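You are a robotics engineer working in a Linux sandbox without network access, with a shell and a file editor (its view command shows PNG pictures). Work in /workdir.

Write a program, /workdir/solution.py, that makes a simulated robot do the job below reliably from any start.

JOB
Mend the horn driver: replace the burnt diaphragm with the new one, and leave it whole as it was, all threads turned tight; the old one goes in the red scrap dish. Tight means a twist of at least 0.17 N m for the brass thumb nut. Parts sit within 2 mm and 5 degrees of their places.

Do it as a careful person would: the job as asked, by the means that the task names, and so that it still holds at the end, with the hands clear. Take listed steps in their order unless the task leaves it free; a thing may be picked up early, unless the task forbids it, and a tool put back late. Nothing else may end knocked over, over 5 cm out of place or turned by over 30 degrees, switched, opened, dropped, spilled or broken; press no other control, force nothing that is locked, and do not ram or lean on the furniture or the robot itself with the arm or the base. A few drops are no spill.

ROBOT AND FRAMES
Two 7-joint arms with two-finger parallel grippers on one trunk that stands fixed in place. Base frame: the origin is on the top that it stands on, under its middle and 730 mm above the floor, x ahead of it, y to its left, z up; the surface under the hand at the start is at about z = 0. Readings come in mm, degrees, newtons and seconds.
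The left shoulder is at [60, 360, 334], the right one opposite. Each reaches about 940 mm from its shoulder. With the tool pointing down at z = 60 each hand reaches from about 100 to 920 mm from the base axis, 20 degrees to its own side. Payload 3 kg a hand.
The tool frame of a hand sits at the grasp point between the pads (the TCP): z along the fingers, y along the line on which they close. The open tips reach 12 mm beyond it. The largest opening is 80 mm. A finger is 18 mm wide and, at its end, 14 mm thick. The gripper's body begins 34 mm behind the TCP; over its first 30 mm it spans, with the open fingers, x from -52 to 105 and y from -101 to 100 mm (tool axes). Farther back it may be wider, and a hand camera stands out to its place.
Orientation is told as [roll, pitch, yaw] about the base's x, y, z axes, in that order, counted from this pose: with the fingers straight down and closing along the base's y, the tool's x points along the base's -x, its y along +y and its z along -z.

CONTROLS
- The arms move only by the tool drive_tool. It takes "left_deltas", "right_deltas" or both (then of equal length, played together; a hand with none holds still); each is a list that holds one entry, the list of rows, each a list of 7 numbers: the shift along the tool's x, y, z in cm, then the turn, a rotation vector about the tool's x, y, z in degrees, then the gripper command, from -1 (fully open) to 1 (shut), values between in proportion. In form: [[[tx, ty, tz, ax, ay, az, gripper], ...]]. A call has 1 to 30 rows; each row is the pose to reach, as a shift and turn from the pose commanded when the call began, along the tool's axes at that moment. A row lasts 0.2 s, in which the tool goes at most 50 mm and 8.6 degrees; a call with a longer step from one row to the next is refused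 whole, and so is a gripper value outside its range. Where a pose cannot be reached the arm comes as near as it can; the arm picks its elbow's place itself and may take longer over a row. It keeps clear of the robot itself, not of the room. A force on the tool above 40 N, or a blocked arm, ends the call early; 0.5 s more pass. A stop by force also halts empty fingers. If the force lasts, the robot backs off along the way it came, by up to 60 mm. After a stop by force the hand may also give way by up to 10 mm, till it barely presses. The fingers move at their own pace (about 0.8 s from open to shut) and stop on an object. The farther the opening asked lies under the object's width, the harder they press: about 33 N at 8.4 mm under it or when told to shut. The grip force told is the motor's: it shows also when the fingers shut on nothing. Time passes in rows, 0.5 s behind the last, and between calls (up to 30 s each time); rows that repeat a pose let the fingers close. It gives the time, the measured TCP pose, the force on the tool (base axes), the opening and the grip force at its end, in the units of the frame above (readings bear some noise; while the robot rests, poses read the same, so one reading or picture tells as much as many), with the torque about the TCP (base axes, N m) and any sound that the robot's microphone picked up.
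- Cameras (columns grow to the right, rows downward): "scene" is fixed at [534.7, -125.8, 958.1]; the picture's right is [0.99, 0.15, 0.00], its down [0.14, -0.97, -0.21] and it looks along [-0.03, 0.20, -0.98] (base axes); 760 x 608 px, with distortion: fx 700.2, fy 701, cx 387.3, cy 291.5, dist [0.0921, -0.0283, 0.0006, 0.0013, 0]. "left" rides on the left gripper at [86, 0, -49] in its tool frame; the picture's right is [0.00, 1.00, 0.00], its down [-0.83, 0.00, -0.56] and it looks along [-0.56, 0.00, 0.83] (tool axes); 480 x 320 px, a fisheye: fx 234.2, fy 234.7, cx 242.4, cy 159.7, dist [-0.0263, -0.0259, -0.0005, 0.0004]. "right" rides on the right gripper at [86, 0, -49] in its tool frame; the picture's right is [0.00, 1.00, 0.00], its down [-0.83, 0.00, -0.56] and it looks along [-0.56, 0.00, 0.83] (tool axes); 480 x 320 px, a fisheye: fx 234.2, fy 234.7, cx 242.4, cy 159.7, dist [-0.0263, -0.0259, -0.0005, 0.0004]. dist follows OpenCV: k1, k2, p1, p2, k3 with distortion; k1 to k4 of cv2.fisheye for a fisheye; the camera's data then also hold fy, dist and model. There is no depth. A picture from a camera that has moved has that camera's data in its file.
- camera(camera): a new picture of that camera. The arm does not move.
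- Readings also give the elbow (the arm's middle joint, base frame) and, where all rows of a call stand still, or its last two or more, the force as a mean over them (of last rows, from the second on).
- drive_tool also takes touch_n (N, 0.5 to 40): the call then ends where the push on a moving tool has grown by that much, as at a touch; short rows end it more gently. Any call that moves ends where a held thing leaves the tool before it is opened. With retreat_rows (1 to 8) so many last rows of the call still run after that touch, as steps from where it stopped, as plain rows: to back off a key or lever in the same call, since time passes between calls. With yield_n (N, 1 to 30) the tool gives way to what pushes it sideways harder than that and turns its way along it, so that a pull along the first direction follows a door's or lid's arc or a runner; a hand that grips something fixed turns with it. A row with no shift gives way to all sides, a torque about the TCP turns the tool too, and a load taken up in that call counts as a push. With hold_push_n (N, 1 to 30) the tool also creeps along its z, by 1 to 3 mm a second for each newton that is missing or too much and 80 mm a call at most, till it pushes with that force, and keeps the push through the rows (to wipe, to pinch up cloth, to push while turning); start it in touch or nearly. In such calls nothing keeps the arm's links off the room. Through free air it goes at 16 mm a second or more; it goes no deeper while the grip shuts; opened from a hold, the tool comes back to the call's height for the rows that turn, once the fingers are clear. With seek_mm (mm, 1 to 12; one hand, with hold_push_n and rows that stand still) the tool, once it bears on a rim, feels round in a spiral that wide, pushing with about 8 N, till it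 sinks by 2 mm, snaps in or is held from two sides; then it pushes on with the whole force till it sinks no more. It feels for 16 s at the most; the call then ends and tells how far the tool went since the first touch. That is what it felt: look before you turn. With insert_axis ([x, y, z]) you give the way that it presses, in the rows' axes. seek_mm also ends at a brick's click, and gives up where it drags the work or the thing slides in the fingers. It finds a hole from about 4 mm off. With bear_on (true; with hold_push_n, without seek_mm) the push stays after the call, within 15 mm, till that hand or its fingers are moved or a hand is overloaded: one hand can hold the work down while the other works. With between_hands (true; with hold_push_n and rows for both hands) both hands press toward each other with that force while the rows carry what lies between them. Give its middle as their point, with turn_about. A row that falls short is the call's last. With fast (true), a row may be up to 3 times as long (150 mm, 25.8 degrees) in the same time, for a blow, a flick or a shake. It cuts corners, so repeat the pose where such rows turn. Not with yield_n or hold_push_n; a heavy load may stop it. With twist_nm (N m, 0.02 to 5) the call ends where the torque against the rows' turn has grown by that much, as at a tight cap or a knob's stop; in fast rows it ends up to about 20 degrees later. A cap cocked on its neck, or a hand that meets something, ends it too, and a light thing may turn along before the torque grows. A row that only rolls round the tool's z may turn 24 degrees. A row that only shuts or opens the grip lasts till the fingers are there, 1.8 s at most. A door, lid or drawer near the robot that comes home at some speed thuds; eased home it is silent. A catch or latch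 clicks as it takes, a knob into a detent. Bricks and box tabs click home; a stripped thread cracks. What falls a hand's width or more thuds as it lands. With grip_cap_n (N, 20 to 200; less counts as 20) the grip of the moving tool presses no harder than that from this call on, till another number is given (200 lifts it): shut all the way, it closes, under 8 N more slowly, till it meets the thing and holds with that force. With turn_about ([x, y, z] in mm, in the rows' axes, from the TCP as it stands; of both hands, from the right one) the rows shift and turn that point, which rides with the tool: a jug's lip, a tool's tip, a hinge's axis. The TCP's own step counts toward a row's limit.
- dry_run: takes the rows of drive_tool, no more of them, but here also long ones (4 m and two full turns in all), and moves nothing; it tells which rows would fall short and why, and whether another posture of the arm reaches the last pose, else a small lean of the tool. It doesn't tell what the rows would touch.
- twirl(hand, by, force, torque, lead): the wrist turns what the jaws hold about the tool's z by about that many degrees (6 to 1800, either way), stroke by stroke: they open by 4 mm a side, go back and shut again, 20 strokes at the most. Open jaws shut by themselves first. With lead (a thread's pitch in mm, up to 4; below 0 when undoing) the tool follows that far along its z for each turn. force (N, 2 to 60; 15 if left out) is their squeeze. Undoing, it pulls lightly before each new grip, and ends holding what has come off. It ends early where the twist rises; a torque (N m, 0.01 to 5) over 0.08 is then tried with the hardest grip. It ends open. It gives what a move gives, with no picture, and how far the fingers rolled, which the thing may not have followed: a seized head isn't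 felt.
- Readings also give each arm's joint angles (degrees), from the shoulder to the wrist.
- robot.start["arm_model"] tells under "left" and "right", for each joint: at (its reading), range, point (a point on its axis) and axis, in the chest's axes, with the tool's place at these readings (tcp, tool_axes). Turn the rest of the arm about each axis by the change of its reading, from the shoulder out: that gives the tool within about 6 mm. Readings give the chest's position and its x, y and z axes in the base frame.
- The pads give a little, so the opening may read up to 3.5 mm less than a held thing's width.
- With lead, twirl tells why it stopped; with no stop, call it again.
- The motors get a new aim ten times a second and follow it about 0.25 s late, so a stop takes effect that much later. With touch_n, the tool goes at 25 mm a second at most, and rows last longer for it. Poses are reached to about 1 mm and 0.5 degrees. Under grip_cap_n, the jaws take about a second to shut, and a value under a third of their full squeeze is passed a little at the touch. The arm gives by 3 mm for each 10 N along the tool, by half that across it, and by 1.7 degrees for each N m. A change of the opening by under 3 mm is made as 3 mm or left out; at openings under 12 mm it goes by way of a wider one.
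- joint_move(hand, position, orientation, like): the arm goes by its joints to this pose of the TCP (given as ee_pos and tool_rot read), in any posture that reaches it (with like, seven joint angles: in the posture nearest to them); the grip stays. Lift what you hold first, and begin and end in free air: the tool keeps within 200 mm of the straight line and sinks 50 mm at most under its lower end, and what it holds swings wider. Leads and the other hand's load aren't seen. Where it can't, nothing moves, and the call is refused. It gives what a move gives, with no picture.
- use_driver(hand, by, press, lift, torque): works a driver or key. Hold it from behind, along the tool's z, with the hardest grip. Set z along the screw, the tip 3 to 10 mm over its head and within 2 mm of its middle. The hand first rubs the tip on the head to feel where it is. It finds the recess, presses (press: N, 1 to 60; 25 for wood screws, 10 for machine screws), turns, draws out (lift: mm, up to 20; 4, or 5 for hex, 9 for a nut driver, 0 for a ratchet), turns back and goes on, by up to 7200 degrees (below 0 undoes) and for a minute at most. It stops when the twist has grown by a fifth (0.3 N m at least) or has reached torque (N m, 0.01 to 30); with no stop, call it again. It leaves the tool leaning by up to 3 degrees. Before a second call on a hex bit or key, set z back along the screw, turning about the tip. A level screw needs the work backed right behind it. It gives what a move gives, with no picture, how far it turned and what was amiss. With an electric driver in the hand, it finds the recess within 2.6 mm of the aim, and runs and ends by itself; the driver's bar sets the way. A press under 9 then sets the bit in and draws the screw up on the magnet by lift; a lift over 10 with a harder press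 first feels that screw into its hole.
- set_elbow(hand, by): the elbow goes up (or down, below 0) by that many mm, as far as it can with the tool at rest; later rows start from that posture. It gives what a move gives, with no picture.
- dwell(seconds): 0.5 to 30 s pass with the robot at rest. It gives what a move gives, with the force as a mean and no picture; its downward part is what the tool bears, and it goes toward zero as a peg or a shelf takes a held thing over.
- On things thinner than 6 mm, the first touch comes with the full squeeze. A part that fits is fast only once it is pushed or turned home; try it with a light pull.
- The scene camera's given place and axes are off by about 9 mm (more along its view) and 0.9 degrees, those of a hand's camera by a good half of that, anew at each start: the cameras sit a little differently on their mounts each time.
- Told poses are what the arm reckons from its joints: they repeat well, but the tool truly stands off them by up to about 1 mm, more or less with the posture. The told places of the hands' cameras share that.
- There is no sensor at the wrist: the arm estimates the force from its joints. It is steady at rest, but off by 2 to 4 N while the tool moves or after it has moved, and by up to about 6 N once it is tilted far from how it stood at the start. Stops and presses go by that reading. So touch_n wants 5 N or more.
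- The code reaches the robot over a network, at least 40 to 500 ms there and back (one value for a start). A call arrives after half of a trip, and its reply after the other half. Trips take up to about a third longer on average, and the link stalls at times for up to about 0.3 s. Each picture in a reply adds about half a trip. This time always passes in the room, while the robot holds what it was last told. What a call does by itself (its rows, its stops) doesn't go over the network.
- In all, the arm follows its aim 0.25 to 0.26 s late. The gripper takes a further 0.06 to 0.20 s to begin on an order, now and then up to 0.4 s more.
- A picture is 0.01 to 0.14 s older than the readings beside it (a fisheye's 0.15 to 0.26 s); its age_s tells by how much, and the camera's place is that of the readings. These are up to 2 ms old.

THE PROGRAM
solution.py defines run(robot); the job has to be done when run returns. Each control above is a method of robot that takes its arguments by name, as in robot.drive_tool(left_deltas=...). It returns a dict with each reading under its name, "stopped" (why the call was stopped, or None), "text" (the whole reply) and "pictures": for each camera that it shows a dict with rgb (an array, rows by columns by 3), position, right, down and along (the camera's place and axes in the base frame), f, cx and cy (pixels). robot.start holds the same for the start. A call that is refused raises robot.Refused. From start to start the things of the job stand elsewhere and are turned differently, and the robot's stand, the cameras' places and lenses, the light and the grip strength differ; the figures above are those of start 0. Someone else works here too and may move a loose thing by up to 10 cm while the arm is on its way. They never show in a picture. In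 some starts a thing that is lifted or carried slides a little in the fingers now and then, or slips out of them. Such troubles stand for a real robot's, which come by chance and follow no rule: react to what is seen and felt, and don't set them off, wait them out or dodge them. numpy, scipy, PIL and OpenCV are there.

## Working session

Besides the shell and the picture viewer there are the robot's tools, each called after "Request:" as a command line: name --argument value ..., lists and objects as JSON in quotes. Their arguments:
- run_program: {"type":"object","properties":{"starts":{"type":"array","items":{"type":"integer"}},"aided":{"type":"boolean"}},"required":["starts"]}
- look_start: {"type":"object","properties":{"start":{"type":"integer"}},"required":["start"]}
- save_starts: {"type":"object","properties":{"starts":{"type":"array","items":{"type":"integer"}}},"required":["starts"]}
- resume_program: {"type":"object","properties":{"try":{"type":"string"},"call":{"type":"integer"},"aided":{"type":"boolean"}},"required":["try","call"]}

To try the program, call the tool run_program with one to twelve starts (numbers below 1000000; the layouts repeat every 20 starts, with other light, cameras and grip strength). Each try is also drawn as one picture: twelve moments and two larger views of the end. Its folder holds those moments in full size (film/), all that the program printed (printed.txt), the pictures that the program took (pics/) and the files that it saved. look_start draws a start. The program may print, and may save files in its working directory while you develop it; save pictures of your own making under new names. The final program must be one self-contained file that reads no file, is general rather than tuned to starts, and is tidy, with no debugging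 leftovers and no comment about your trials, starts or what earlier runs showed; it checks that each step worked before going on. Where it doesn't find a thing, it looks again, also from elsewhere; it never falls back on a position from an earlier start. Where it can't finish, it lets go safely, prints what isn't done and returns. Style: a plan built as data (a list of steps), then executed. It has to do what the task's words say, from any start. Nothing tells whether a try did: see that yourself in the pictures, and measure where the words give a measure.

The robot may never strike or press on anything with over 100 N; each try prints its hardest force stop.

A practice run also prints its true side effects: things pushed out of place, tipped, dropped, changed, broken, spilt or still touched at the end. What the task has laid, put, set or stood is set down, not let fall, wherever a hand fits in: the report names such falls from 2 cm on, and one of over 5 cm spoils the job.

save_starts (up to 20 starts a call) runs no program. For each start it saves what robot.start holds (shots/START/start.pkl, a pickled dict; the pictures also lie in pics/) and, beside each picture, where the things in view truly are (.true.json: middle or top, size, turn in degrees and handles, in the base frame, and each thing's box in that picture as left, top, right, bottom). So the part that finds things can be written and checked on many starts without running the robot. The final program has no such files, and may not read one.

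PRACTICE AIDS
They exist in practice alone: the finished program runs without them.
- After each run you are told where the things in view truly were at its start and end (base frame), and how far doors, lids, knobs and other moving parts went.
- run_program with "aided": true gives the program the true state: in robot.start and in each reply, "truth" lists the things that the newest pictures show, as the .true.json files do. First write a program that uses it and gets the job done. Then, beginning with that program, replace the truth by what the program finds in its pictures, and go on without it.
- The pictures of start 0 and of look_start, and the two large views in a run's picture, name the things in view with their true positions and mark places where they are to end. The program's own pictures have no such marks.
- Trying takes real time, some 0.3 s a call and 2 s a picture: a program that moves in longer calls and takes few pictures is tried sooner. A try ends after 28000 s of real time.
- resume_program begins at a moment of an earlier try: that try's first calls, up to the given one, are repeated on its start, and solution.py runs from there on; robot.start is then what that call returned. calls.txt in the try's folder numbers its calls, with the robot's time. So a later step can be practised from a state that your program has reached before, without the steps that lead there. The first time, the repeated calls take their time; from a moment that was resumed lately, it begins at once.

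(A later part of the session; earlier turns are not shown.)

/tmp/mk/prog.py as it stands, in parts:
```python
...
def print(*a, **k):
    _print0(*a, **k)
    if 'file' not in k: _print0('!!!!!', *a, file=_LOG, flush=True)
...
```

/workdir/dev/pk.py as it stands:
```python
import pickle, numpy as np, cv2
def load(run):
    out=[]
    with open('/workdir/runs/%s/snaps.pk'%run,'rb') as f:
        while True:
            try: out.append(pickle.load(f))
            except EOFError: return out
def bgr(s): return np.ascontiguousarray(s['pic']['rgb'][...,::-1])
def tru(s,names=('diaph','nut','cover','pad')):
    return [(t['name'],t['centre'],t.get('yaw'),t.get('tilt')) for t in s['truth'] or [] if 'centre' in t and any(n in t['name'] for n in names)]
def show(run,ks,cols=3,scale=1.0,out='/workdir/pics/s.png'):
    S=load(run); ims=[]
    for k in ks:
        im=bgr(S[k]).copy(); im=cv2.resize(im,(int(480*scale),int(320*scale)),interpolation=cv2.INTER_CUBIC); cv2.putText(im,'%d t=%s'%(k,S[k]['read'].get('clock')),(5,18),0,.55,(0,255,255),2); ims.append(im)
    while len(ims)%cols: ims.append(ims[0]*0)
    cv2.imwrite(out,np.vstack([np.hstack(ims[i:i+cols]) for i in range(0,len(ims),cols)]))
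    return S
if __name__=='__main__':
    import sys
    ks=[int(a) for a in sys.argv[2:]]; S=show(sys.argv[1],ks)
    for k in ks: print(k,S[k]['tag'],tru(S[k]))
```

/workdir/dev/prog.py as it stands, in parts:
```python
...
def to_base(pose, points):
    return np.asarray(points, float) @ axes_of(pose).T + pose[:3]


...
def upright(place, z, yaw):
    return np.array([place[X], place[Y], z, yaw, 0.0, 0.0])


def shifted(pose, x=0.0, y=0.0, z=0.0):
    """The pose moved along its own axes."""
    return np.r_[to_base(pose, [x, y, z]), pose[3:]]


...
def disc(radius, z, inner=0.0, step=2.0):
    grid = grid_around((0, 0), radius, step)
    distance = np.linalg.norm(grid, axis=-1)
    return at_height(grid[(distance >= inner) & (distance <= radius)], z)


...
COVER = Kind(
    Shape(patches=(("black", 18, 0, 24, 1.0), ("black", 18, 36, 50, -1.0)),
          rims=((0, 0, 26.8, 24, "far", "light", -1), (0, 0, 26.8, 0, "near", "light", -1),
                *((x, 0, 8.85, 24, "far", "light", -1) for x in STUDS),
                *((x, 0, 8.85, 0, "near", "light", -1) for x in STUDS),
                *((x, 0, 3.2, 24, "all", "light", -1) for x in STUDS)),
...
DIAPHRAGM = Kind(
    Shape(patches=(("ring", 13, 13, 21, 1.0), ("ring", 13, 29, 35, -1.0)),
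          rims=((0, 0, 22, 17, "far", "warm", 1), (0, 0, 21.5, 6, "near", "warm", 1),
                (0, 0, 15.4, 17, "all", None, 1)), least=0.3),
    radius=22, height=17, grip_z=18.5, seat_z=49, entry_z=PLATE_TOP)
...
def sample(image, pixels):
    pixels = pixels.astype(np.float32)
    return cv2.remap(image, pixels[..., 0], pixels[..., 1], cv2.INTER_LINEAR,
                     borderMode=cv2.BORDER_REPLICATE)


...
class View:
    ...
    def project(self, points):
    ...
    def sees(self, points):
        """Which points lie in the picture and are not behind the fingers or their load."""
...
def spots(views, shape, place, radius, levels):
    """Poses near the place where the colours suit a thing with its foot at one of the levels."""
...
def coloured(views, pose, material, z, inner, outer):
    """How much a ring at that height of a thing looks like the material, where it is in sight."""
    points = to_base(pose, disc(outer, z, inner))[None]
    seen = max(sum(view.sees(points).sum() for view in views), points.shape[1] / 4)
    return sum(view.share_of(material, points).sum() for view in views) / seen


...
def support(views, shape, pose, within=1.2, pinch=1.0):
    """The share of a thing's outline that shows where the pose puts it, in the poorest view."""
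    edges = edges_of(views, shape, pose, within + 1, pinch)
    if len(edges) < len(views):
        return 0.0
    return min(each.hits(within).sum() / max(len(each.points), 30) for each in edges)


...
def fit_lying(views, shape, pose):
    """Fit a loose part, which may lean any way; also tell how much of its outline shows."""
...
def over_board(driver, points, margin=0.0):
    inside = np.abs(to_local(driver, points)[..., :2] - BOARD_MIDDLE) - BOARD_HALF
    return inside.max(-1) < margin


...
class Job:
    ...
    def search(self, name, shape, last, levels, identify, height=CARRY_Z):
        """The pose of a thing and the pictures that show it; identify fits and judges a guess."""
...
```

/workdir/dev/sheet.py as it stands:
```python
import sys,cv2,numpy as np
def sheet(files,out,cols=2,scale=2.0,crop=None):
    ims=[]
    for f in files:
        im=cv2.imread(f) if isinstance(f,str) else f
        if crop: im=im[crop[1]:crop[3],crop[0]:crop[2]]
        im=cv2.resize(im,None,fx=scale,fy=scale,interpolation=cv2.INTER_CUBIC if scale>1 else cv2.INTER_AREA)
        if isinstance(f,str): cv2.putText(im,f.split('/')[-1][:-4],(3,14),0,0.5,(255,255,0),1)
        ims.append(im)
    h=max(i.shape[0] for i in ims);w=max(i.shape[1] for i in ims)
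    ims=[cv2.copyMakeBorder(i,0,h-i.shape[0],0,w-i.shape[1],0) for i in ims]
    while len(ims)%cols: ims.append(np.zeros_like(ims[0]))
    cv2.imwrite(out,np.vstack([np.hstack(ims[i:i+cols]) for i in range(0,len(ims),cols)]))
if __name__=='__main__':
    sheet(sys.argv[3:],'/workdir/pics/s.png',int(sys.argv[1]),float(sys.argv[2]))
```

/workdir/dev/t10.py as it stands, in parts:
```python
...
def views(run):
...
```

```bash
cd /workdir/dev; cat > t20.py <<'E'
import pk,t10,numpy as np,sys
import prog as G
for n in [32,33,34,35,36,37,38,39,40,42]:
    S,V=t10.views('011_start%d'%n)
    for s in S:
        if 'lay_aside' in s['tag'] and s['held'][0]=='cover':
            v=V[s['k']]; hand=v.hand
            # recover the spot: hand shifted by -30 in x
            spot=G.shifted(G.upright(hand,0,hand[3]),x=-30); on=G.over_board(s['driver'],spot[:3]); spot[2]=s['driver'][2]+(9 if on else 0); g='wood' if on else 'mat'
            spot[3]=s['driver'][3]
            res=[]
            for x,y,r,_,_ in G.COVER.solids:
                p=G.shifted(spot,x,y); pts=G.to_base(p,G.disc(r+8,0))[None]; se=v.sees(pts); t=G.sample(v.tones,v.project(pts))[se]
                res.append((round(float(G.coloured([v],p,g,0,0,r+8)),2),round(se.mean(),2)))
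            pts=G.to_base(spot,G.disc(36,0))[None]; t=G.sample(v.tones,v.project(pts))[v.sees(pts)]
            print(n,s['k'],g,res,np.median(t,0).round(2) if len(t) else None)
        if s['k']>36: break
E
python3 t20.py
```

```text
32 18 wood [(1.0, np.float64(0.91)), (1.0, np.float64(1.0)), (1.0, np.float64(1.0)), (0.02, np.float64(0.0)), (1.0, np.float64(0.28))] [ 0.03  0.02 -0.02]
32 19 wood [(1.0, np.float64(0.91)), (0.99, np.float64(1.0)), (0.99, np.float64(1.0)), (0.0, np.float64(0.0)), (1.0, np.float64(0.27))] [ 0.03  0.04 -0.07]
32 20 wood [(0.0, np.float64(0.93)), (0.01, np.float64(0.02)), (0.03, np.float64(0.35)), (0.0, np.float64(1.0)), (0.0, np.float64(1.0))] [ 0.82 -0.19 -0.32]
32 21 mat [(1.0, np.float64(0.95)), (1.0, np.float64(1.0)), (1.0, np.float64(1.0)), (0.31, np.float64(0.08)), (1.0, np.float64(0.42))] [-0.36 -0.19 -0.39]
32 22 mat [(1.0, np.float64(0.95)), (1.0, np.float64(1.0)), (1.0, np.float64(1.0)), (0.39, np.float64(0.1)), (1.0, np.float64(0.43))] [-0.35 -0.19 -0.38]
32 23 mat [(0.91, np.float64(0.95)), (1.0, np.float64(1.0)), (1.0, np.float64(1.0)), (0.31, np.float64(0.08)), (0.95, np.float64(0.42))] [-0.35 -0.18 -0.4 ]
32 24 wood [(1.0, np.float64(0.92)), (1.0, np.float64(1.0)), (1.0, np.float64(1.0)), (0.06, np.float64(0.01)), (1.0, np.float64(0.32))] [ 0.02  0.02 -0.02]
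32 25 wood [(1.0, np.float64(0.92)), (0.99, np.float64(1.0)), (1.0, np.float64(1.0)), (0.06, np.float64(0.01)), (1.0, np.float64(0.31))] [ 0.03  0.03 -0.07]
32 26 wood [(0.0, np.float64(0.93)), (0.01, np.float64(0.03)), (0.03, np.float64(0.36)), (0.0, np.float64(1.0)), (0.0, np.float64(1.0))] [ 0.82 -0.19 -0.32]
32 27 mat [(1.0, np.float64(0.95)), (1.0, np.float64(1.0)), (1.0, np.float64(1.0)), (0.33, np.float64(0.08)), (1.0, np.float64(0.42))] [-0.36 -0.19 -0.39]
32 28 mat [(1.0, np.float64(0.96)), (1.0, np.float64(1.0)), (1.0, np.float64(1.0)), (0.52, np.float64(0.13)), (1.0, np.float64(0.47))] [-0.35 -0.19 -0.38]
32 29 mat [(0.91, np.float64(0.96)), (1.0, np.float64(1.0)), (1.0, np.float64(1.0)), (0.52, np.float64(0.13)), (0.94, np.float64(0.46))] [-0.35 -0.18 -0.4 ]
32 30 wood [(1.0, np.float64(0.91)), (1.0, np.float64(1.0)), (1.0, np.float64(1.0)), (0.04, np.float64(0.01)), (1.0, np.float64(0.28))] [ 0.02  0.02 -0.02]
32 31 wood [(1.0, np.float64(0.92)), (0.99, np.float64(1.0)), (1.0, np.float64(1.0)), (0.04, np.float64(0.01)), (1.0, np.float64(0.28))] [ 0.03  0.03 -0.06]
32 32 wood [(0.0, np.float64(0.93)), (0.0, np.float64(0.02)), (0.03, np.float64(0.36)), (0.0, np.float64(1.0)), (0.0, np.float64(1.0))] [ 0.81 -0.19 -0.32]
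32 33 mat [(1.0, np.float64(0.95)), (1.0, np.float64(1.0)), (1.0, np.float64(1.0)), (0.33, np.float64(0.08)), (1.0, np.float64(0.42))] [-0.36 -0.2  -0.39]
32 34 mat [(1.0, np.float64(0.95)), (1.0, np.float64(1.0)), (1.0, np.float64(1.0)), (0.39, np.float64(0.1)), (1.0, np.float64(0.43))] [-0.35 -0.19 -0.38]
32 35 mat [(0.92, np.float64(0.95)), (1.0, np.float64(1.0)), (1.0, np.float64(1.0)), (0.33, np.float64(0.08)), (0.96, np.float64(0.42))] [-0.35 -0.18 -0.4 ]
32 36 wood [(1.0, np.float64(0.92)), (1.0, np.float64(1.0)), (1.0, np.float64(1.0)), (0.04, np.float64(0.01)), (1.0, np.float64(0.29))] [ 0.02  0.02 -0.02]
32 37 wood [(1.0, np.float64(0.92)), (0.99, np.float64(1.0)), (1.0, np.float64(1.0)), (0.0, np.float64(0.0)), (1.0, np.float64(0.29))] [ 0.03  0.04 -0.06]
33 18 wood [(1.0, np.float64(0.9)), (1.0, np.float64(1.0)), (1.0, np.float64(1.0)), (0.0, np.float64(0.0)), (1.0, np.float64(0.25))] [-0.   -0.03 -0.16]
33 19 wood [(1.0, np.float64(0.91)), (1.0, np.float64(1.0)), (1.0, np.float64(1.0)), (0.0, np.float64(0.0)), (1.0, np.float64(0.26))] [ 0.02  0.02 -0.16]
33 20 wood [(1.0, np.float64(0.92)), (0.02, np.float64(0.0)), (1.0, np.float64(0.31)), (0.85, np.float64(1.0)), (0.99, np.float64(1.0))] [0.   0.03 0.24]
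33 21 mat [(1.0, np.float64(0.94)), (1.0, np.float64(1.0)), (1.0, np.float64(1.0)), (0.22, np.float64(0.06)), (1.0, np.float64(0.41))] [-0.35 -0.19 -0.4 ]
33 22 mat [(1.0, np.float64(0.95)), (1.0, np.float64(1.0)), (1.0, np.float64(1.0)), (0.24, np.float64(0.06)), (1.0, np.float64(0.42))] [-0.35 -0.19 -0.37]
33 23 mat [(1.0, np.float64(0.94)), (1.0, np.float64(1.0)), (1.0, np.float64(1.0)), (0.22, np.float64(0.06)), (1.0, np.float64(0.41))] [-0.36 -0.19 -0.38]
33 24 wood [(1.0, np.float64(0.91)), (1.0, np.float64(1.0)), (1.0, np.float64(1.0)), (0.0, np.float64(0.0)), (1.0, np.float64(0.25))] [-0.   -0.03 -0.16]
33 25 wood [(1.0, np.float64(0.91)), (1.0, np.float64(1.0)), (1.0, np.float64(1.0)), (0.0, np.float64(0.0)), (1.0, np.float64(0.28))] [ 0.02  0.02 -0.16]
33 26 wood [(1.0, np.float64(0.92)), (0.04, np.float64(0.01)), (1.0, np.float64(0.33)), (0.84, np.float64(1.0)), (0.99, np.float64(1.0))] [0.01 0.03 0.24]
33 27 mat [(1.0, np.float64(0.95)), (1.0, np.float64(1.0)), (1.0, np.float64(1.0)), (0.28, np.float64(0.07)), (1.0, np.float64(0.42))] [-0.35 -0.19 -0.4 ]
33 28 mat [(1.0, np.float64(0.95)), (1.0, np.float64(1.0)), (1.0, np.float64(1.0)), (0.39, np.float64(0.1)), (1.0, np.float64(0.44))] [-0.35 -0.19 -0.36]
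33 29 mat [(1.0, np.float64(0.95)), (1.0, np.float64(1.0)), (1.0, np.float64(1.0)), (0.28, np.float64(0.07)), (1.0, np.float64(0.42))] [-0.36 -0.18 -0.39]
33 30 wood [(1.0, np.float64(0.91)), (1.0, np.float64(1.0)), (1.0, np.float64(1.0)), (0.0, np.float64(0.0)), (1.0, np.float64(0.27))] [-0.   -0.03 -0.16]
33 31 wood [(1.0, np.float64(0.92)), (1.0, np.float64(1.0)), (1.0, np.float64(1.0)), (0.02, np.float64(0.0)), (1.0, np.float64(0.33))] [ 0.01  0.02 -0.15]
33 32 wood [(1.0, np.float64(0.92)), (0.02, np.float64(0.0)), (1.0, np.float64(0.31)), (0.82, np.float64(1.0)), (0.99, np.float64(1.0))] [0.   0.03 0.24]
33 33 mat [(1.0, np.float64(0.95)), (1.0, np.float64(1.0)), (1.0, np.float64(1.0)), (0.22, np.float64(0.06)), (1.0, np.float64(0.41))] [-0.35 -0.19 -0.4 ]
33 34 mat [(1.0, np.float64(0.95)), (1.0, np.float64(1.0)), (1.0, np.float64(1.0)), (0.26, np.float64(0.06)), (1.0, np.float64(0.42))] [-0.35 -0.19 -0.36]
33 35 mat [(1.0, np.float64(0.95)), (1.0, np.float64(1.0)), (1.0, np.float64(1.0)), (0.26, np.float64(0.06)), (1.0, np.float64(0.42))] [-0.36 -0.18 -0.39]
33 36 wood [(1.0, np.float64(0.92)), (1.0, np.float64(1.0)), (1.0, np.float64(1.0)), (0.0, np.float64(0.0)), (1.0, np.float64(0.29))] [-0.   -0.03 -0.16]
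33 37 wood [(1.0, np.float64(0.92)), (1.0, np.float64(1.0)), (1.0, np.float64(1.0)), (0.0, np.float64(0.0)), (1.0, np.float64(0.28))] [ 0.01  0.01 -0.13]
34 18 wood [(0.99, np.float64(1.0)), (1.0, np.float64(1.0)), (1.0, np.float64(1.0)), (0.97, np.float64(0.49)), (0.97, np.float64(0.81))] [ 0.01  0.03 -0.05]
35 21 wood [(1.0, np.float64(0.99)), (1.0, np.float64(1.0)), (1.0, np.float64(1.0)), (1.0, np.float64(0.31)), (1.0, np.float64(0.64))] [-0.01  0.03 -0.06]
36 21 wood [(1.0, np.float64(0.98)), (1.0, np.float64(1.0)), (1.0, np.float64(1.0)), (1.0, np.float64(0.25)), (1.0, np.float64(0.59))] [ 0.02  0.01 -0.03]
37 18 wood [(1.0, np.float64(0.98)), (1.0, np.float64(1.0)), (1.0, np.float64(1.0)), (1.0, np.float64(0.26)), (1.0, np.float64(0.62))] [ 0.02  0.02 -0.05]
38 18 wood [(1.0, np.float64(0.94)), (1.0, np.float64(1.0)), (1.0, np.float64(1.0)), (0.3, np.float64(0.07)), (1.0, np.float64(0.42))] [ 0.01  0.   -0.06]
38 22 wood [(1.0, np.float64(0.95)), (1.0, np.float64(1.0)), (1.0, np.float64(1.0)), (0.35, np.float64(0.09)), (1.0, np.float64(0.43))] [ 0.01 -0.   -0.05]
38 23 wood [(1.0, np.float64(0.95)), (1.0, np.float64(1.0)), (1.0, np.float64(1.0)), (0.31, np.float64(0.08)), (1.0, np.float64(0.42))] [ 0.01  0.02 -0.13]
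38 24 wood [(1.0, np.float64(0.96)), (0.44, np.float64(0.11)), (1.0, np.float64(0.48)), (0.79, np.float64(1.0)), (1.0, np.float64(1.0))] [-0.    0.02  0.19]
38 25 mat [(1.0, np.float64(0.98)), (1.0, np.float64(1.0)), (1.0, np.float64(1.0)), (0.91, np.float64(0.23)), (1.0, np.float64(0.58))] [-0.36 -0.19 -0.4 ]
39 18 wood [(1.0, np.float64(0.95)), (1.0, np.float64(1.0)), (1.0, np.float64(1.0)), (0.31, np.float64(0.08)), (1.0, np.float64(0.42))] [0.01 0.02 0.02]
39 19 wood [(1.0, np.float64(0.94)), (1.0, np.float64(1.0)), (1.0, np.float64(1.0)), (0.24, np.float64(0.06)), (1.0, np.float64(0.42))] [ 0.01  0.02 -0.02]
39 20 wood [(1.0, np.float64(0.96)), (0.54, np.float64(0.13)), (1.0, np.float64(0.5)), (0.86, np.float64(1.0)), (1.0, np.float64(1.0))] [-0.01  0.02  0.2 ]
39 21 mat [(1.0, np.float64(0.98)), (1.0, np.float64(1.0)), (1.0, np.float64(1.0)), (0.87, np.float64(0.22)), (1.0, np.float64(0.58))] [-0.36 -0.2  -0.39]
40 18 wood [(1.0, np.float64(0.99)), (1.0, np.float64(1.0)), (1.0, np.float64(1.0)), (1.0, np.float64(0.32)), (1.0, np.float64(0.67))] [ 0.   -0.01 -0.05]
42 18 wood [(1.0, np.float64(0.93)), (1.0, np.float64(1.0)), (1.0, np.float64(1.0)), (0.13, np.float64(0.03)), (1.0, np.float64(0.35))] [ 0.01 -0.   -0.03]
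42 19 wood [(1.0, np.float64(0.93)), (1.0, np.float64(1.0)), (1.0, np.float64(1.0)), (0.13, np.float64(0.03)), (1.0, np.float64(0.35))] [ 0.01  0.01 -0.05]
42 20 wood [(1.0, np.float64(0.95)), (0.33, np.float64(0.08)), (1.0, np.float64(0.45)), (0.83, np.float64(1.0)), (0.99, np.float64(1.0))] [0.   0.02 0.18]
42 21 mat [(1.0, np.float64(0.97)), (1.0, np.float64(1.0)), (1.0, np.float64(1.0)), (0.7, np.float64(0.18)), (1.0, np.float64(0.51))] [-0.35 -0.19 -0.39]
42 22 mat [(1.0, np.float64(0.97)), (1.0, np.float64(1.0)), (1.0, np.float64(1.0)), (0.74, np.float64(0.19)), (1.0, np.float64(0.54))] [-0.35 -0.2  -0.38]
42 23 mat [(1.0, np.float64(0.98)), (1.0, np.float64(1.0)), (1.0, np.float64(1.0)), (0.78, np.float64(0.19)), (1.0, np.float64(0.56))] [-0.36 -0.19 -0.38]
42 24 wood [(1.0, np.float64(0.94)), (1.0, np.float64(1.0)), (1.0, np.float64(1.0)), (0.24, np.float64(0.06)), (1.0, np.float64(0.41))] [ 0.01 -0.   -0.02]
42 25 wood [(1.0, np.float64(0.94)), (1.0, np.float64(1.0)), (1.0, np.float64(1.0)), (0.17, np.float64(0.04)), (1.0, np.float64(0.37))] [ 0.01  0.01 -0.05]
42 26 wood [(1.0, np.float64(0.95)), (0.35, np.float64(0.09)), (1.0, np.float64(0.45)), (0.82, np.float64(1.0)), (0.99, np.float64(1.0))] [0.   0.02 0.18]
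42 27 mat [(1.0, np.float64(0.98)), (1.0, np.float64(1.0)), (1.0, np.float64(1.0)), (0.93, np.float64(0.23)), (1.0, np.float64(0.58))] [-0.35 -0.2  -0.39]
```

```bash
cd /workdir; grep -n -E "=====|PIC|!!!!!|FOUND" runs/011_start35/log.txt | sed -n '/seat new/,$p' | cut -c1-150 | head -40
```

```text
198:===== seat new diaphragm real 1434
200:175 PIC 35 seat>_find>find>search>likely_places>look>snap
202:177 PIC 36 seat>_find>find>search>views_of>look>snap
204:179 PIC 37 seat>_find>find>search>views_of>look>snap
206:181 PIC 38 seat>_find>find>search>views_of>look>snap
208:183 PIC 39 seat>_find>find>search>views_of>look>snap
211:186 PIC 40 seat>_find>find>search>likely_places>look>snap
214:189 PIC 41 seat>_find>find>search>likely_places>look>snap
216:191 PIC 42 seat>_find>find>search>views_of>look>snap
218:193 PIC 43 seat>_find>find>search>views_of>look>snap
220:195 PIC 44 seat>_find>find>search>likely_places>look>snap
223:198 PIC 45 seat>_find>find>search>likely_places>look>snap
226:201 PIC 46 seat>_find>find>search>likely_places>look>snap
229:204 PIC 47 seat>_find>find>search>likely_places>look>snap
230:!!!!! seat new diaphragm: the new diaphragm was not found
234:208 PIC 48 seat>_find>find>search>likely_places>look>snap
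236:210 PIC 49 seat>_find>find>search>views_of>look>snap
238:212 PIC 50 seat>_find>find>search>views_of>look>snap
240:214 PIC 51 seat>_find>find>search>views_of>look>snap
242:216 PIC 52 seat>_find>find>search>views_of>look>snap
245:219 PIC 53 seat>_find>find>search>likely_places>look>snap
248:222 PIC 54 seat>_find>find>search>likely_places>look>snap
250:224 PIC 55 seat>_find>find>search>views_of>look>snap
252:226 PIC 56 seat>_find>find>search>views_of>look>snap
254:228 PIC 57 seat>_find>find>search>likely_places>look>snap
257:231 PIC 58 seat>_find>find>search>likely_places>look>snap
260:234 PIC 59 seat>_find>find>search>likely_places>look>snap
263:237 PIC 60 seat>_find>find>search>likely_places>look>snap
264:!!!!! seat new diaphragm: the new diaphragm was not found
268:241 PIC 61 seat>_find>find>search>likely_places>look>snap
270:243 PIC 62 seat>_find>find>search>views_of>look>snap
272:245 PIC 63 seat>_find>find>search>views_of>look>snap
274:247 PIC 64 seat>_find>find>search>views_of>look>snap
276:249 PIC 65 seat>_find>find>search>views_of>look>snap
279:252 PIC 66 seat>_find>find>search>likely_places>look>snap
282:255 PIC 67 seat>_find>find>search>likely_places>look>snap
284:257 PIC 68 seat>_find>find>search>views_of>look>snap
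286:259 PIC 69 seat>_find>find>search>views_of>look>snap
288:261 PIC 70 seat>_find>find>search>likely_places>look>snap
291:264 PIC 71 seat>_find>find>search>likely_places>look>snap
```

```bash
cd /workdir/dev; python3 pk.py 011_start35 35 36 37 38 39 41 42 43 44 | cut -c1-400
```

```text
35 seat>_find>find>search>likely_places>look>snap [('new diaphragm', [637.0, 48.0, 13.0], 76.0, 27), ('felt pad', [353.0, -100.0, 15.0], 52.0, 0), ('driver cover', [287.0, -53.0, 21.0], 45.0, 0), ('brass thumb nut', [371.0, -165.0, 16.0], -68.0, 0), ('brass thumb nut', [402.0, -138.0, 16.0], -128.0, 0), ('burnt diaphragm', [508.0, 151.0, 22.0], 38.0, 0)]
36 seat>_find>find>search>views_of>look>snap [('new diaphragm', [637.0, 48.0, 13.0], 76.0, 27), ('felt pad', [353.0, -100.0, 15.0], 52.0, 0), ('driver cover', [287.0, -53.0, 21.0], 45.0, 0), ('brass thumb nut', [371.0, -165.0, 16.0], -68.0, 0), ('brass thumb nut', [402.0, -138.0, 16.0], -128.0, 0), ('burnt diaphragm', [508.0, 151.0, 22.0], 38.0, 0)]
37 seat>_find>find>search>views_of>look>snap [('new diaphragm', [637.0, 48.0, 13.0], 76.0, 27), ('driver cover', [287.0, -53.0, 21.0], 45.0, 0), ('brass thumb nut', [371.0, -165.0, 16.0], -68.0, 0), ('brass thumb nut', [402.0, -138.0, 16.0], -128.0, 0), ('burnt diaphragm', [508.0, 151.0, 22.0], 38.0, 0)]
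38 seat>_find>find>search>views_of>look>snap [('new diaphragm', [637.0, 48.0, 13.0], 76.0, 27), ('felt pad', [353.0, -100.0, 15.0], 52.0, 0), ('driver cover', [287.0, -53.0, 21.0], 45.0, 0), ('brass thumb nut', [371.0, -165.0, 16.0], -68.0, 0), ('brass thumb nut', [402.0, -138.0, 16.0], -128.0, 0), ('burnt diaphragm', [508.0, 151.0, 22.0], 38.0, 0)]
39 seat>_find>find>search>views_of>look>snap [('new diaphragm', [637.0, 48.0, 13.0], 76.0, 27), ('driver cover', [287.0, -53.0, 21.0], 45.0, 0), ('brass thumb nut', [371.0, -165.0, 16.0], -68.0, 0), ('brass thumb nut', [402.0, -138.0, 16.0], -128.0, 0), ('burnt diaphragm', [508.0, 151.0, 22.0], 38.0, 0)]
41 seat>_find>find>search>likely_places>look>snap [('new diaphragm', [637.0, 48.0, 13.0], 76.0, 27), ('felt pad', [353.0, -100.0, 15.0], 52.0, 0), ('driver cover', [287.0, -53.0, 21.0], 45.0, 0), ('brass thumb nut', [371.0, -165.0, 16.0], -68.0, 0), ('brass thumb nut', [402.0, -138.0, 16.0], -128.0, 0), ('burnt diaphragm', [508.0, 151.0, 22.0], 38.0, 0)]
42 seat>_find>find>search>views_of>look>snap [('new diaphragm', [637.0, 48.0, 13.0], 76.0, 27), ('felt pad', [353.0, -100.0, 15.0], 52.0, 0), ('driver cover', [287.0, -53.0, 21.0], 45.0, 0), ('brass thumb nut', [371.0, -165.0, 16.0], -68.0, 0), ('brass thumb nut', [402.0, -138.0, 16.0], -128.0, 0), ('burnt diaphragm', [508.0, 151.0, 22.0], 38.0, 0)]
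43 seat>_find>find>search>views_of>look>snap [('new diaphragm', [637.0, 48.0, 13.0], 76.0, 27), ('driver cover', [287.0, -53.0, 21.0], 45.0, 0), ('brass thumb nut', [371.0, -165.0, 16.0], -68.0, 0), ('brass thumb nut', [402.0, -138.0, 16.0], -128.0, 0), ('burnt diaphragm', [508.0, 151.0, 22.0], 38.0, 0)]
44 seat>_find>find>search>likely_places>look>snap [('new diaphragm', [637.0, 48.0, 13.0], 76.0, 27), ('driver cover', [287.0, -53.0, 21.0], 45.0, 0), ('brass thumb nut', [371.0, -165.0, 16.0], -68.0, 0), ('brass thumb nut', [402.0, -138.0, 16.0], -128.0, 0), ('burnt diaphragm', [508.0, 151.0, 22.0], 38.0, 0)]
```

View /workdir/pics/s.png

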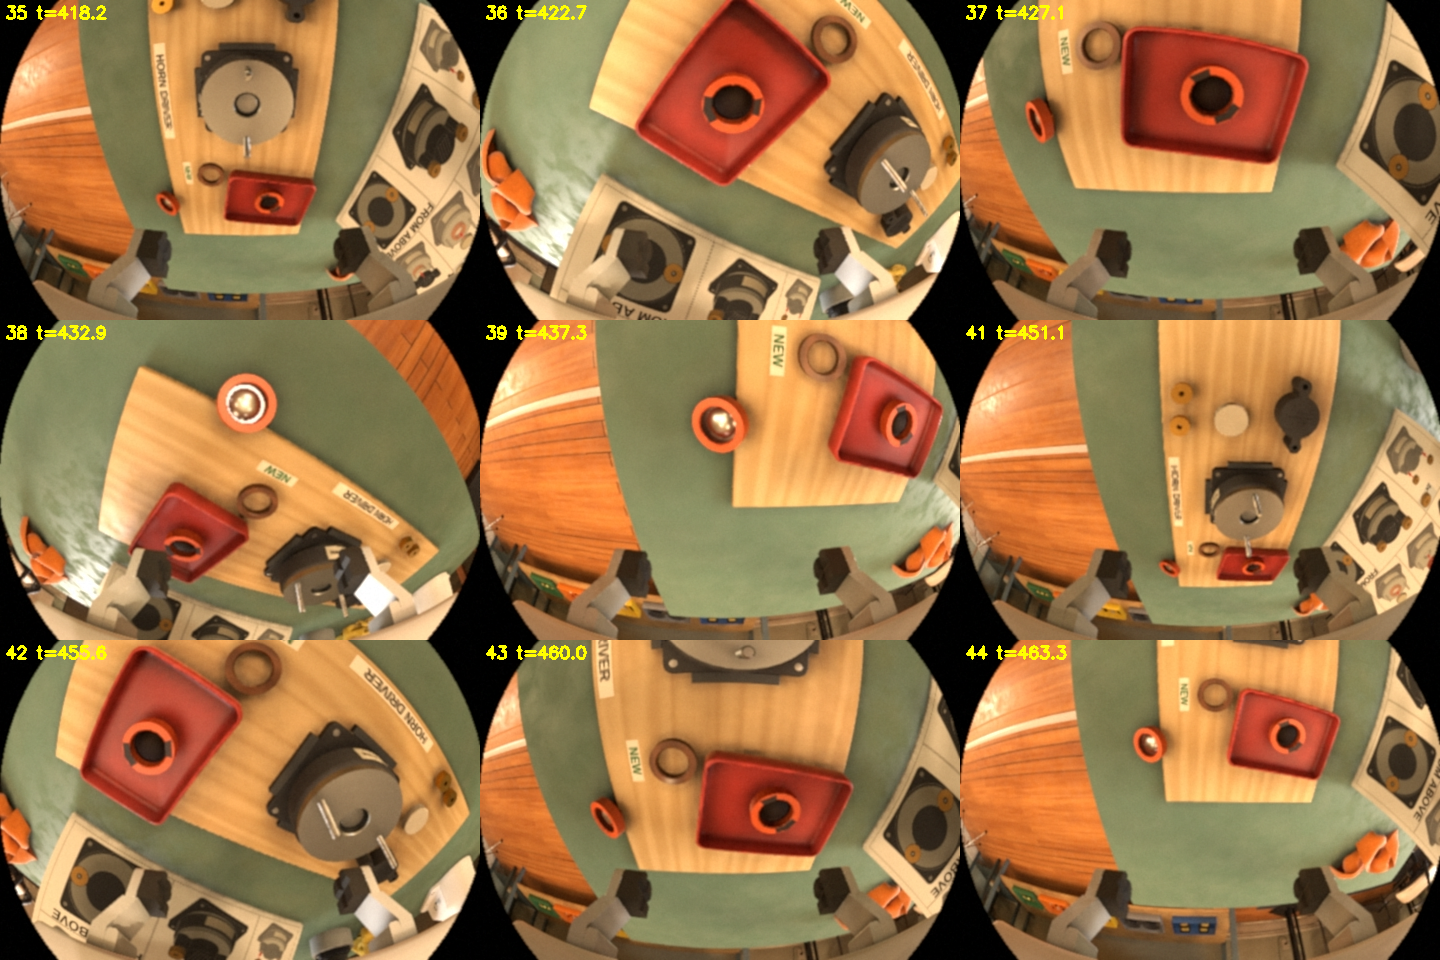

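```bash
cd /workdir/dev; cat > t21.py <<'E'
import pk,t10,numpy as np,sys,cv2
import prog as G
S,V=t10.views('011_start35')
np.set_printoptions(precision=2,suppress=True)
drv=S[38]['driver']; sh=G.DIAPHRAGM.shape
for ks in ([38,39],[51,52]):
  views=[V[k] for k in ks]
  for place in G.spots([V[35]],sh,drv,240,[9]): print('spot',place)
  place=G.spots([V[35]],sh,drv,240,[9])[1]
  for g in [place]+G.spots(views,sh,place,60,np.arange(0,100,9)):
    pose,share=G.fit_lying(views,sh,g)
    print(g,pose,share,[G.support([v],sh,pose) for v in views],G.coloured(views,pose,*sh.patches[0][:4]),G.coloured(views,pose,'scorched',12,0,10), G.to_base(pose,(0,0,8.5)))
    pts=G.to_base(pose,G.disc(21,13,13))[None]
    for v in views: print(np.percentile(G.sample(v.tones,v.project(pts))[0],[10,50,90],axis=0).T.tolist())
E
python3 t21.py; cat draw.py
```

```text
spot [513.25 153.35   9.    45.39   0.     0.  ]
spot [629.25  47.35   9.    45.39   0.     0.  ]
[629.25  47.35   9.    45.39   0.     0.  ] [635.67  50.99   5.72  45.39  17.03  16.93] 0.8817204301075269 [np.float64(0.8817204301075269), np.float64(0.9021739130434783)] 0.2636621365180382 0.0017204207402688485 [638.1   48.54  13.48]
[[-0.2762466788291931, 0.1920153945684433, 0.32561650276184084], [-0.4892509788274765, -0.1473173201084137, -0.07924971505999565], [-0.1820030987262725, 0.04793775826692581, 0.3765198349952698]]
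[[0.2895528703927994, 0.40454186499118805, 0.5535213232040406], [-0.06636995747685431, 0.0683387853205204, 0.17567728310823444], [-1.216517150402069, -0.31615759432315826, -0.2304726630449295]]
[638.25  50.35   0.    45.39   0.     0.  ] [635.67  50.99   5.72  45.39  17.03  16.93] 0.8817204301075269 [np.float64(0.8817204301075269), np.float64(0.9021739130434783)] 0.2636621365180382 0.0017204207402688485 [638.1   48.54  13.48]
[[-0.2762466788291931, 0.1920153945684433, 0.32561650276184084], [-0.4892509788274765, -0.1473173201084137, -0.07924971505999565], [-0.1820030987262725, 0.04793775826692581, 0.3765198349952698]]
[[0.2895528703927994, 0.40454186499118805, 0.5535213232040406], [-0.06636995747685431, 0.0683387853205204, 0.17567728310823444], [-1.216517150402069, -0.31615759432315826, -0.2304726630449295]]
spot [513.25 153.35   9.    45.39   0.     0.  ]
spot [629.25  47.35   9.    45.39   0.     0.  ]
[629.25  47.35   9.    45.39   0.     0.  ] [635.54  50.85   5.57  45.39  15.94  17.21] 0.8913043478260869 [np.float64(0.9139784946236559), np.float64(0.8913043478260869)] 0.38660489595853365 0.0001972300448903331 [638.02  48.55  13.37]
[[-0.29214527904987336, 0.16198813170194626, 0.3180823296308519], [-0.4987000316381454, -0.13651705533266068, -0.07046004831790924], [-0.22407069653272627, 0.018112361431121826, 0.35441807806491854]]
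[[0.3045428514480591, 0.45928020775318146, 0.5642266631126404], [-0.06131613142788408, 0.06861213594675064, 0.18656693845987324], [-1.2348280191421508, -0.2787029296159744, -0.18392617404460906]]
[640.25  50.35   0.    45.39   0.     0.  ] [635.58  50.76   5.43  45.39  15.44  16.96] 0.9021739130434783 [np.float64(0.9239130434782609), np.float64(0.9021739130434783)] 0.38820776572594273 0.0002018218101174743 [638.03  48.53  13.26]
[[-0.29139583110809325, 0.16211310029029846, 0.31608849465847033], [-0.49770858883857727, -0.13672750443220139, -0.07024440988898277], [-0.217816224694252, 0.018198232166469097, 0.35251407623291026]]
[[0.3073577165603638, 0.4610762894153595, 0.5653968870639802], [-0.05808806717395781, 0.06795644015073776, 0.184988184273243], [-1.2410197019577027, -0.2811601012945175, -0.18418767750263212]]
import cv2,numpy as np
import prog as P
from sheet import sheet
def draw(view,items,centre=None,half=75,scale=3,label=''):
    im=cv2.resize(np.ascontiguousarray(view.picture['rgb'][...,::-1]),None,fx=scale,fy=scale,interpolation=cv2.INTER_CUBIC)
    for (shape,pose,*rest),c in zip(items,[(0,255,0),(255,0,255),(255,255,0),(0,255,255)]):
        pts,_,_=P.outline(shape,P.to_local(pose,view.frame()[0]))
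        if rest: pts=pts*(1,rest[0],1)
        B=P.to_base(pose,pts); uv=view.project(B)[view.sees(B)]
        for p in uv: cv2.circle(im,tuple(int(round((a+.5)*scale-.5)) for a in p),1,c,-1)
    if half:
        c=view.project(np.array(centre if centre is not None else P.to_base(items[0][1],(0,0,items[0][0].patches[0][1]))))
        im=cv2.copyMakeBorder(im,*[half*scale]*4,0); x,y=(np.clip(c,0,(479,319))*scale).astype(int)
        im=im[y:y+2*half*scale,x:x+2*half*scale].copy()
    cv2.putText(im,label,(3,14),0,0.5,(255,255,0),1)
    return im
```

```bash
cd /workdir; for n in "near nut" "far nut" cover "felt pad" "burnt dia" "new dia"; do echo "== $n"; cat runs/011_*/log.txt | grep "FOUND" | grep "$n" | sed -E 's/.*s=([0-9.]+) c=([0-9.]+).*/\1\/\2/' | tr '\n' ' '; echo; done; echo; grep -h -E "FOUND|REACHED|HELD" runs/011_*/log.txt | python3 -c "
import sys,re,numpy as np
for l in sys.stdin:
    m=re.search(r'err \[(.*?)\]',l)
    if m:
        e=np.array(eval(m.group(1)))
        if np.hypot(*e[:2])>2.0 or abs(e[2])>2.5: print(l.strip()[:200])
    else: print('NOTRUTH',l.strip()[:150])
"
```

```text
== near nut
0.96/0.99 0.94/0.99 0.96/0.98 0.92/1.00 0.94/0.96 0.98/0.97 0.92/0.98 0.98/0.99 0.88/1.00 1.00/1.00 0.98/0.99 0.96/0.99 0.92/0.99 0.98/0.98 0.92/1.00 0.98/0.98 0.98/0.98 0.98/0.98 0.90/0.99 0.98/1.00 0.92/1.00 0.94/0.97 0.82/0.98 0.96/0.99 0.92/0.99 0.92/1.00 0.96/0.99 0.98/0.99 0.90/0.99 0.86/0.99 0.88/1.00 0.96/0.96 0.98/0.97 0.96/0.98 0.96/0.97 0.88/1.00 1.00/0.94 0.98/0.96 0.92/0.96 
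== far nut
0.90/0.99 0.90/0.98 0.98/0.99 0.96/1.00 0.98/0.96 0.94/0.97 0.94/0.98 0.92/0.99 0.92/1.00 0.90/0.99 1.00/1.00 1.00/1.00 0.94/0.98 0.94/0.99 0.94/0.99 0.96/0.98 1.00/1.00 0.96/0.99 0.94/0.98 0.94/0.98 0.92/0.99 1.00/1.00 0.98/0.98 0.96/0.99 0.92/0.99 0.90/0.99 0.90/1.00 0.90/0.99 0.90/0.99 0.82/0.99 0.94/0.99 0.92/1.00 0.94/0.97 0.96/0.97 0.92/0.99 0.92/0.96 0.90/1.00 0.96/0.95 0.94/0.96 0.96/0.96 
== cover
0.94/1.00 0.91/1.00 0.89/1.00 0.98/1.00 0.89/1.00 0.93/1.00 0.94/1.00 0.98/1.00 0.91/1.00 0.93/1.00 0.97/1.00 0.91/1.00 0.91/1.00 0.96/1.00 0.75/1.00 0.91/1.00 0.87/1.00 0.79/1.00 0.89/1.00 0.93/1.00 0.95/1.00 0.91/1.00 0.93/1.00 0.76/1.00 0.93/1.00 
== felt pad
1.00/1.00 0.76/0.90 0.76/0.91 0.90/1.00 0.98/1.00 0.44/1.00 0.86/1.00 0.56/1.00 0.82/1.00 0.62/1.00 0.80/1.00 0.92/1.00 0.78/1.00 0.82/1.00 0.64/1.00 0.76/1.00 0.64/1.00 0.82/1.00 0.96/1.00 0.92/1.00 0.70/1.00 0.96/1.00 0.66/1.00 0.72/1.00 0.72/1.00 0.84/1.00 0.78/1.00 0.86/1.00 0.86/1.00 
== burnt dia
0.84/0.61 0.72/0.59 0.61/0.58 0.90/0.62 0.73/0.61 0.89/0.62 0.80/0.57 0.76/0.57 0.73/0.60 0.75/0.59 0.77/0.59 0.88/0.60 0.76/0.58 0.82/0.59 0.87/0.65 0.71/0.63 0.67/0.64 0.89/0.63 0.74/0.61 0.71/0.62 0.87/0.59 0.77/0.59 0.78/0.59 
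== new dia
0.92/0.88 0.90/0.89 0.96/0.80 0.94/0.85 0.82/0.53 0.90/0.89 0.90/0.82 0.90/0.86 0.89/0.84 0.94/0.88 0.76/0.84 0.93/0.89 0.84/0.56 0.89/0.88 

HELD felt pad [438.1, 28.1, 115.0, 46.0, -0.2, 0.2] | err [0.2, 0.2, -4.0] true [438.0, 28.0, 125.0] yaw 45.0 tilt 13
HELD felt pad [434.4, 24.4, 115.1, 45.5, -14.4, 14.3] | err [-2.1, -2.1, -1.3] true [438.0, 28.0, 122.0] yaw -33.0 tilt 8
HELD felt pad [440.1, 29.5, 114.7, 45.4, 0.1, -0.3] | err [0.1, 0.5, -3.3] true [440.0, 29.0, 124.0] yaw 45.0 tilt 14
```

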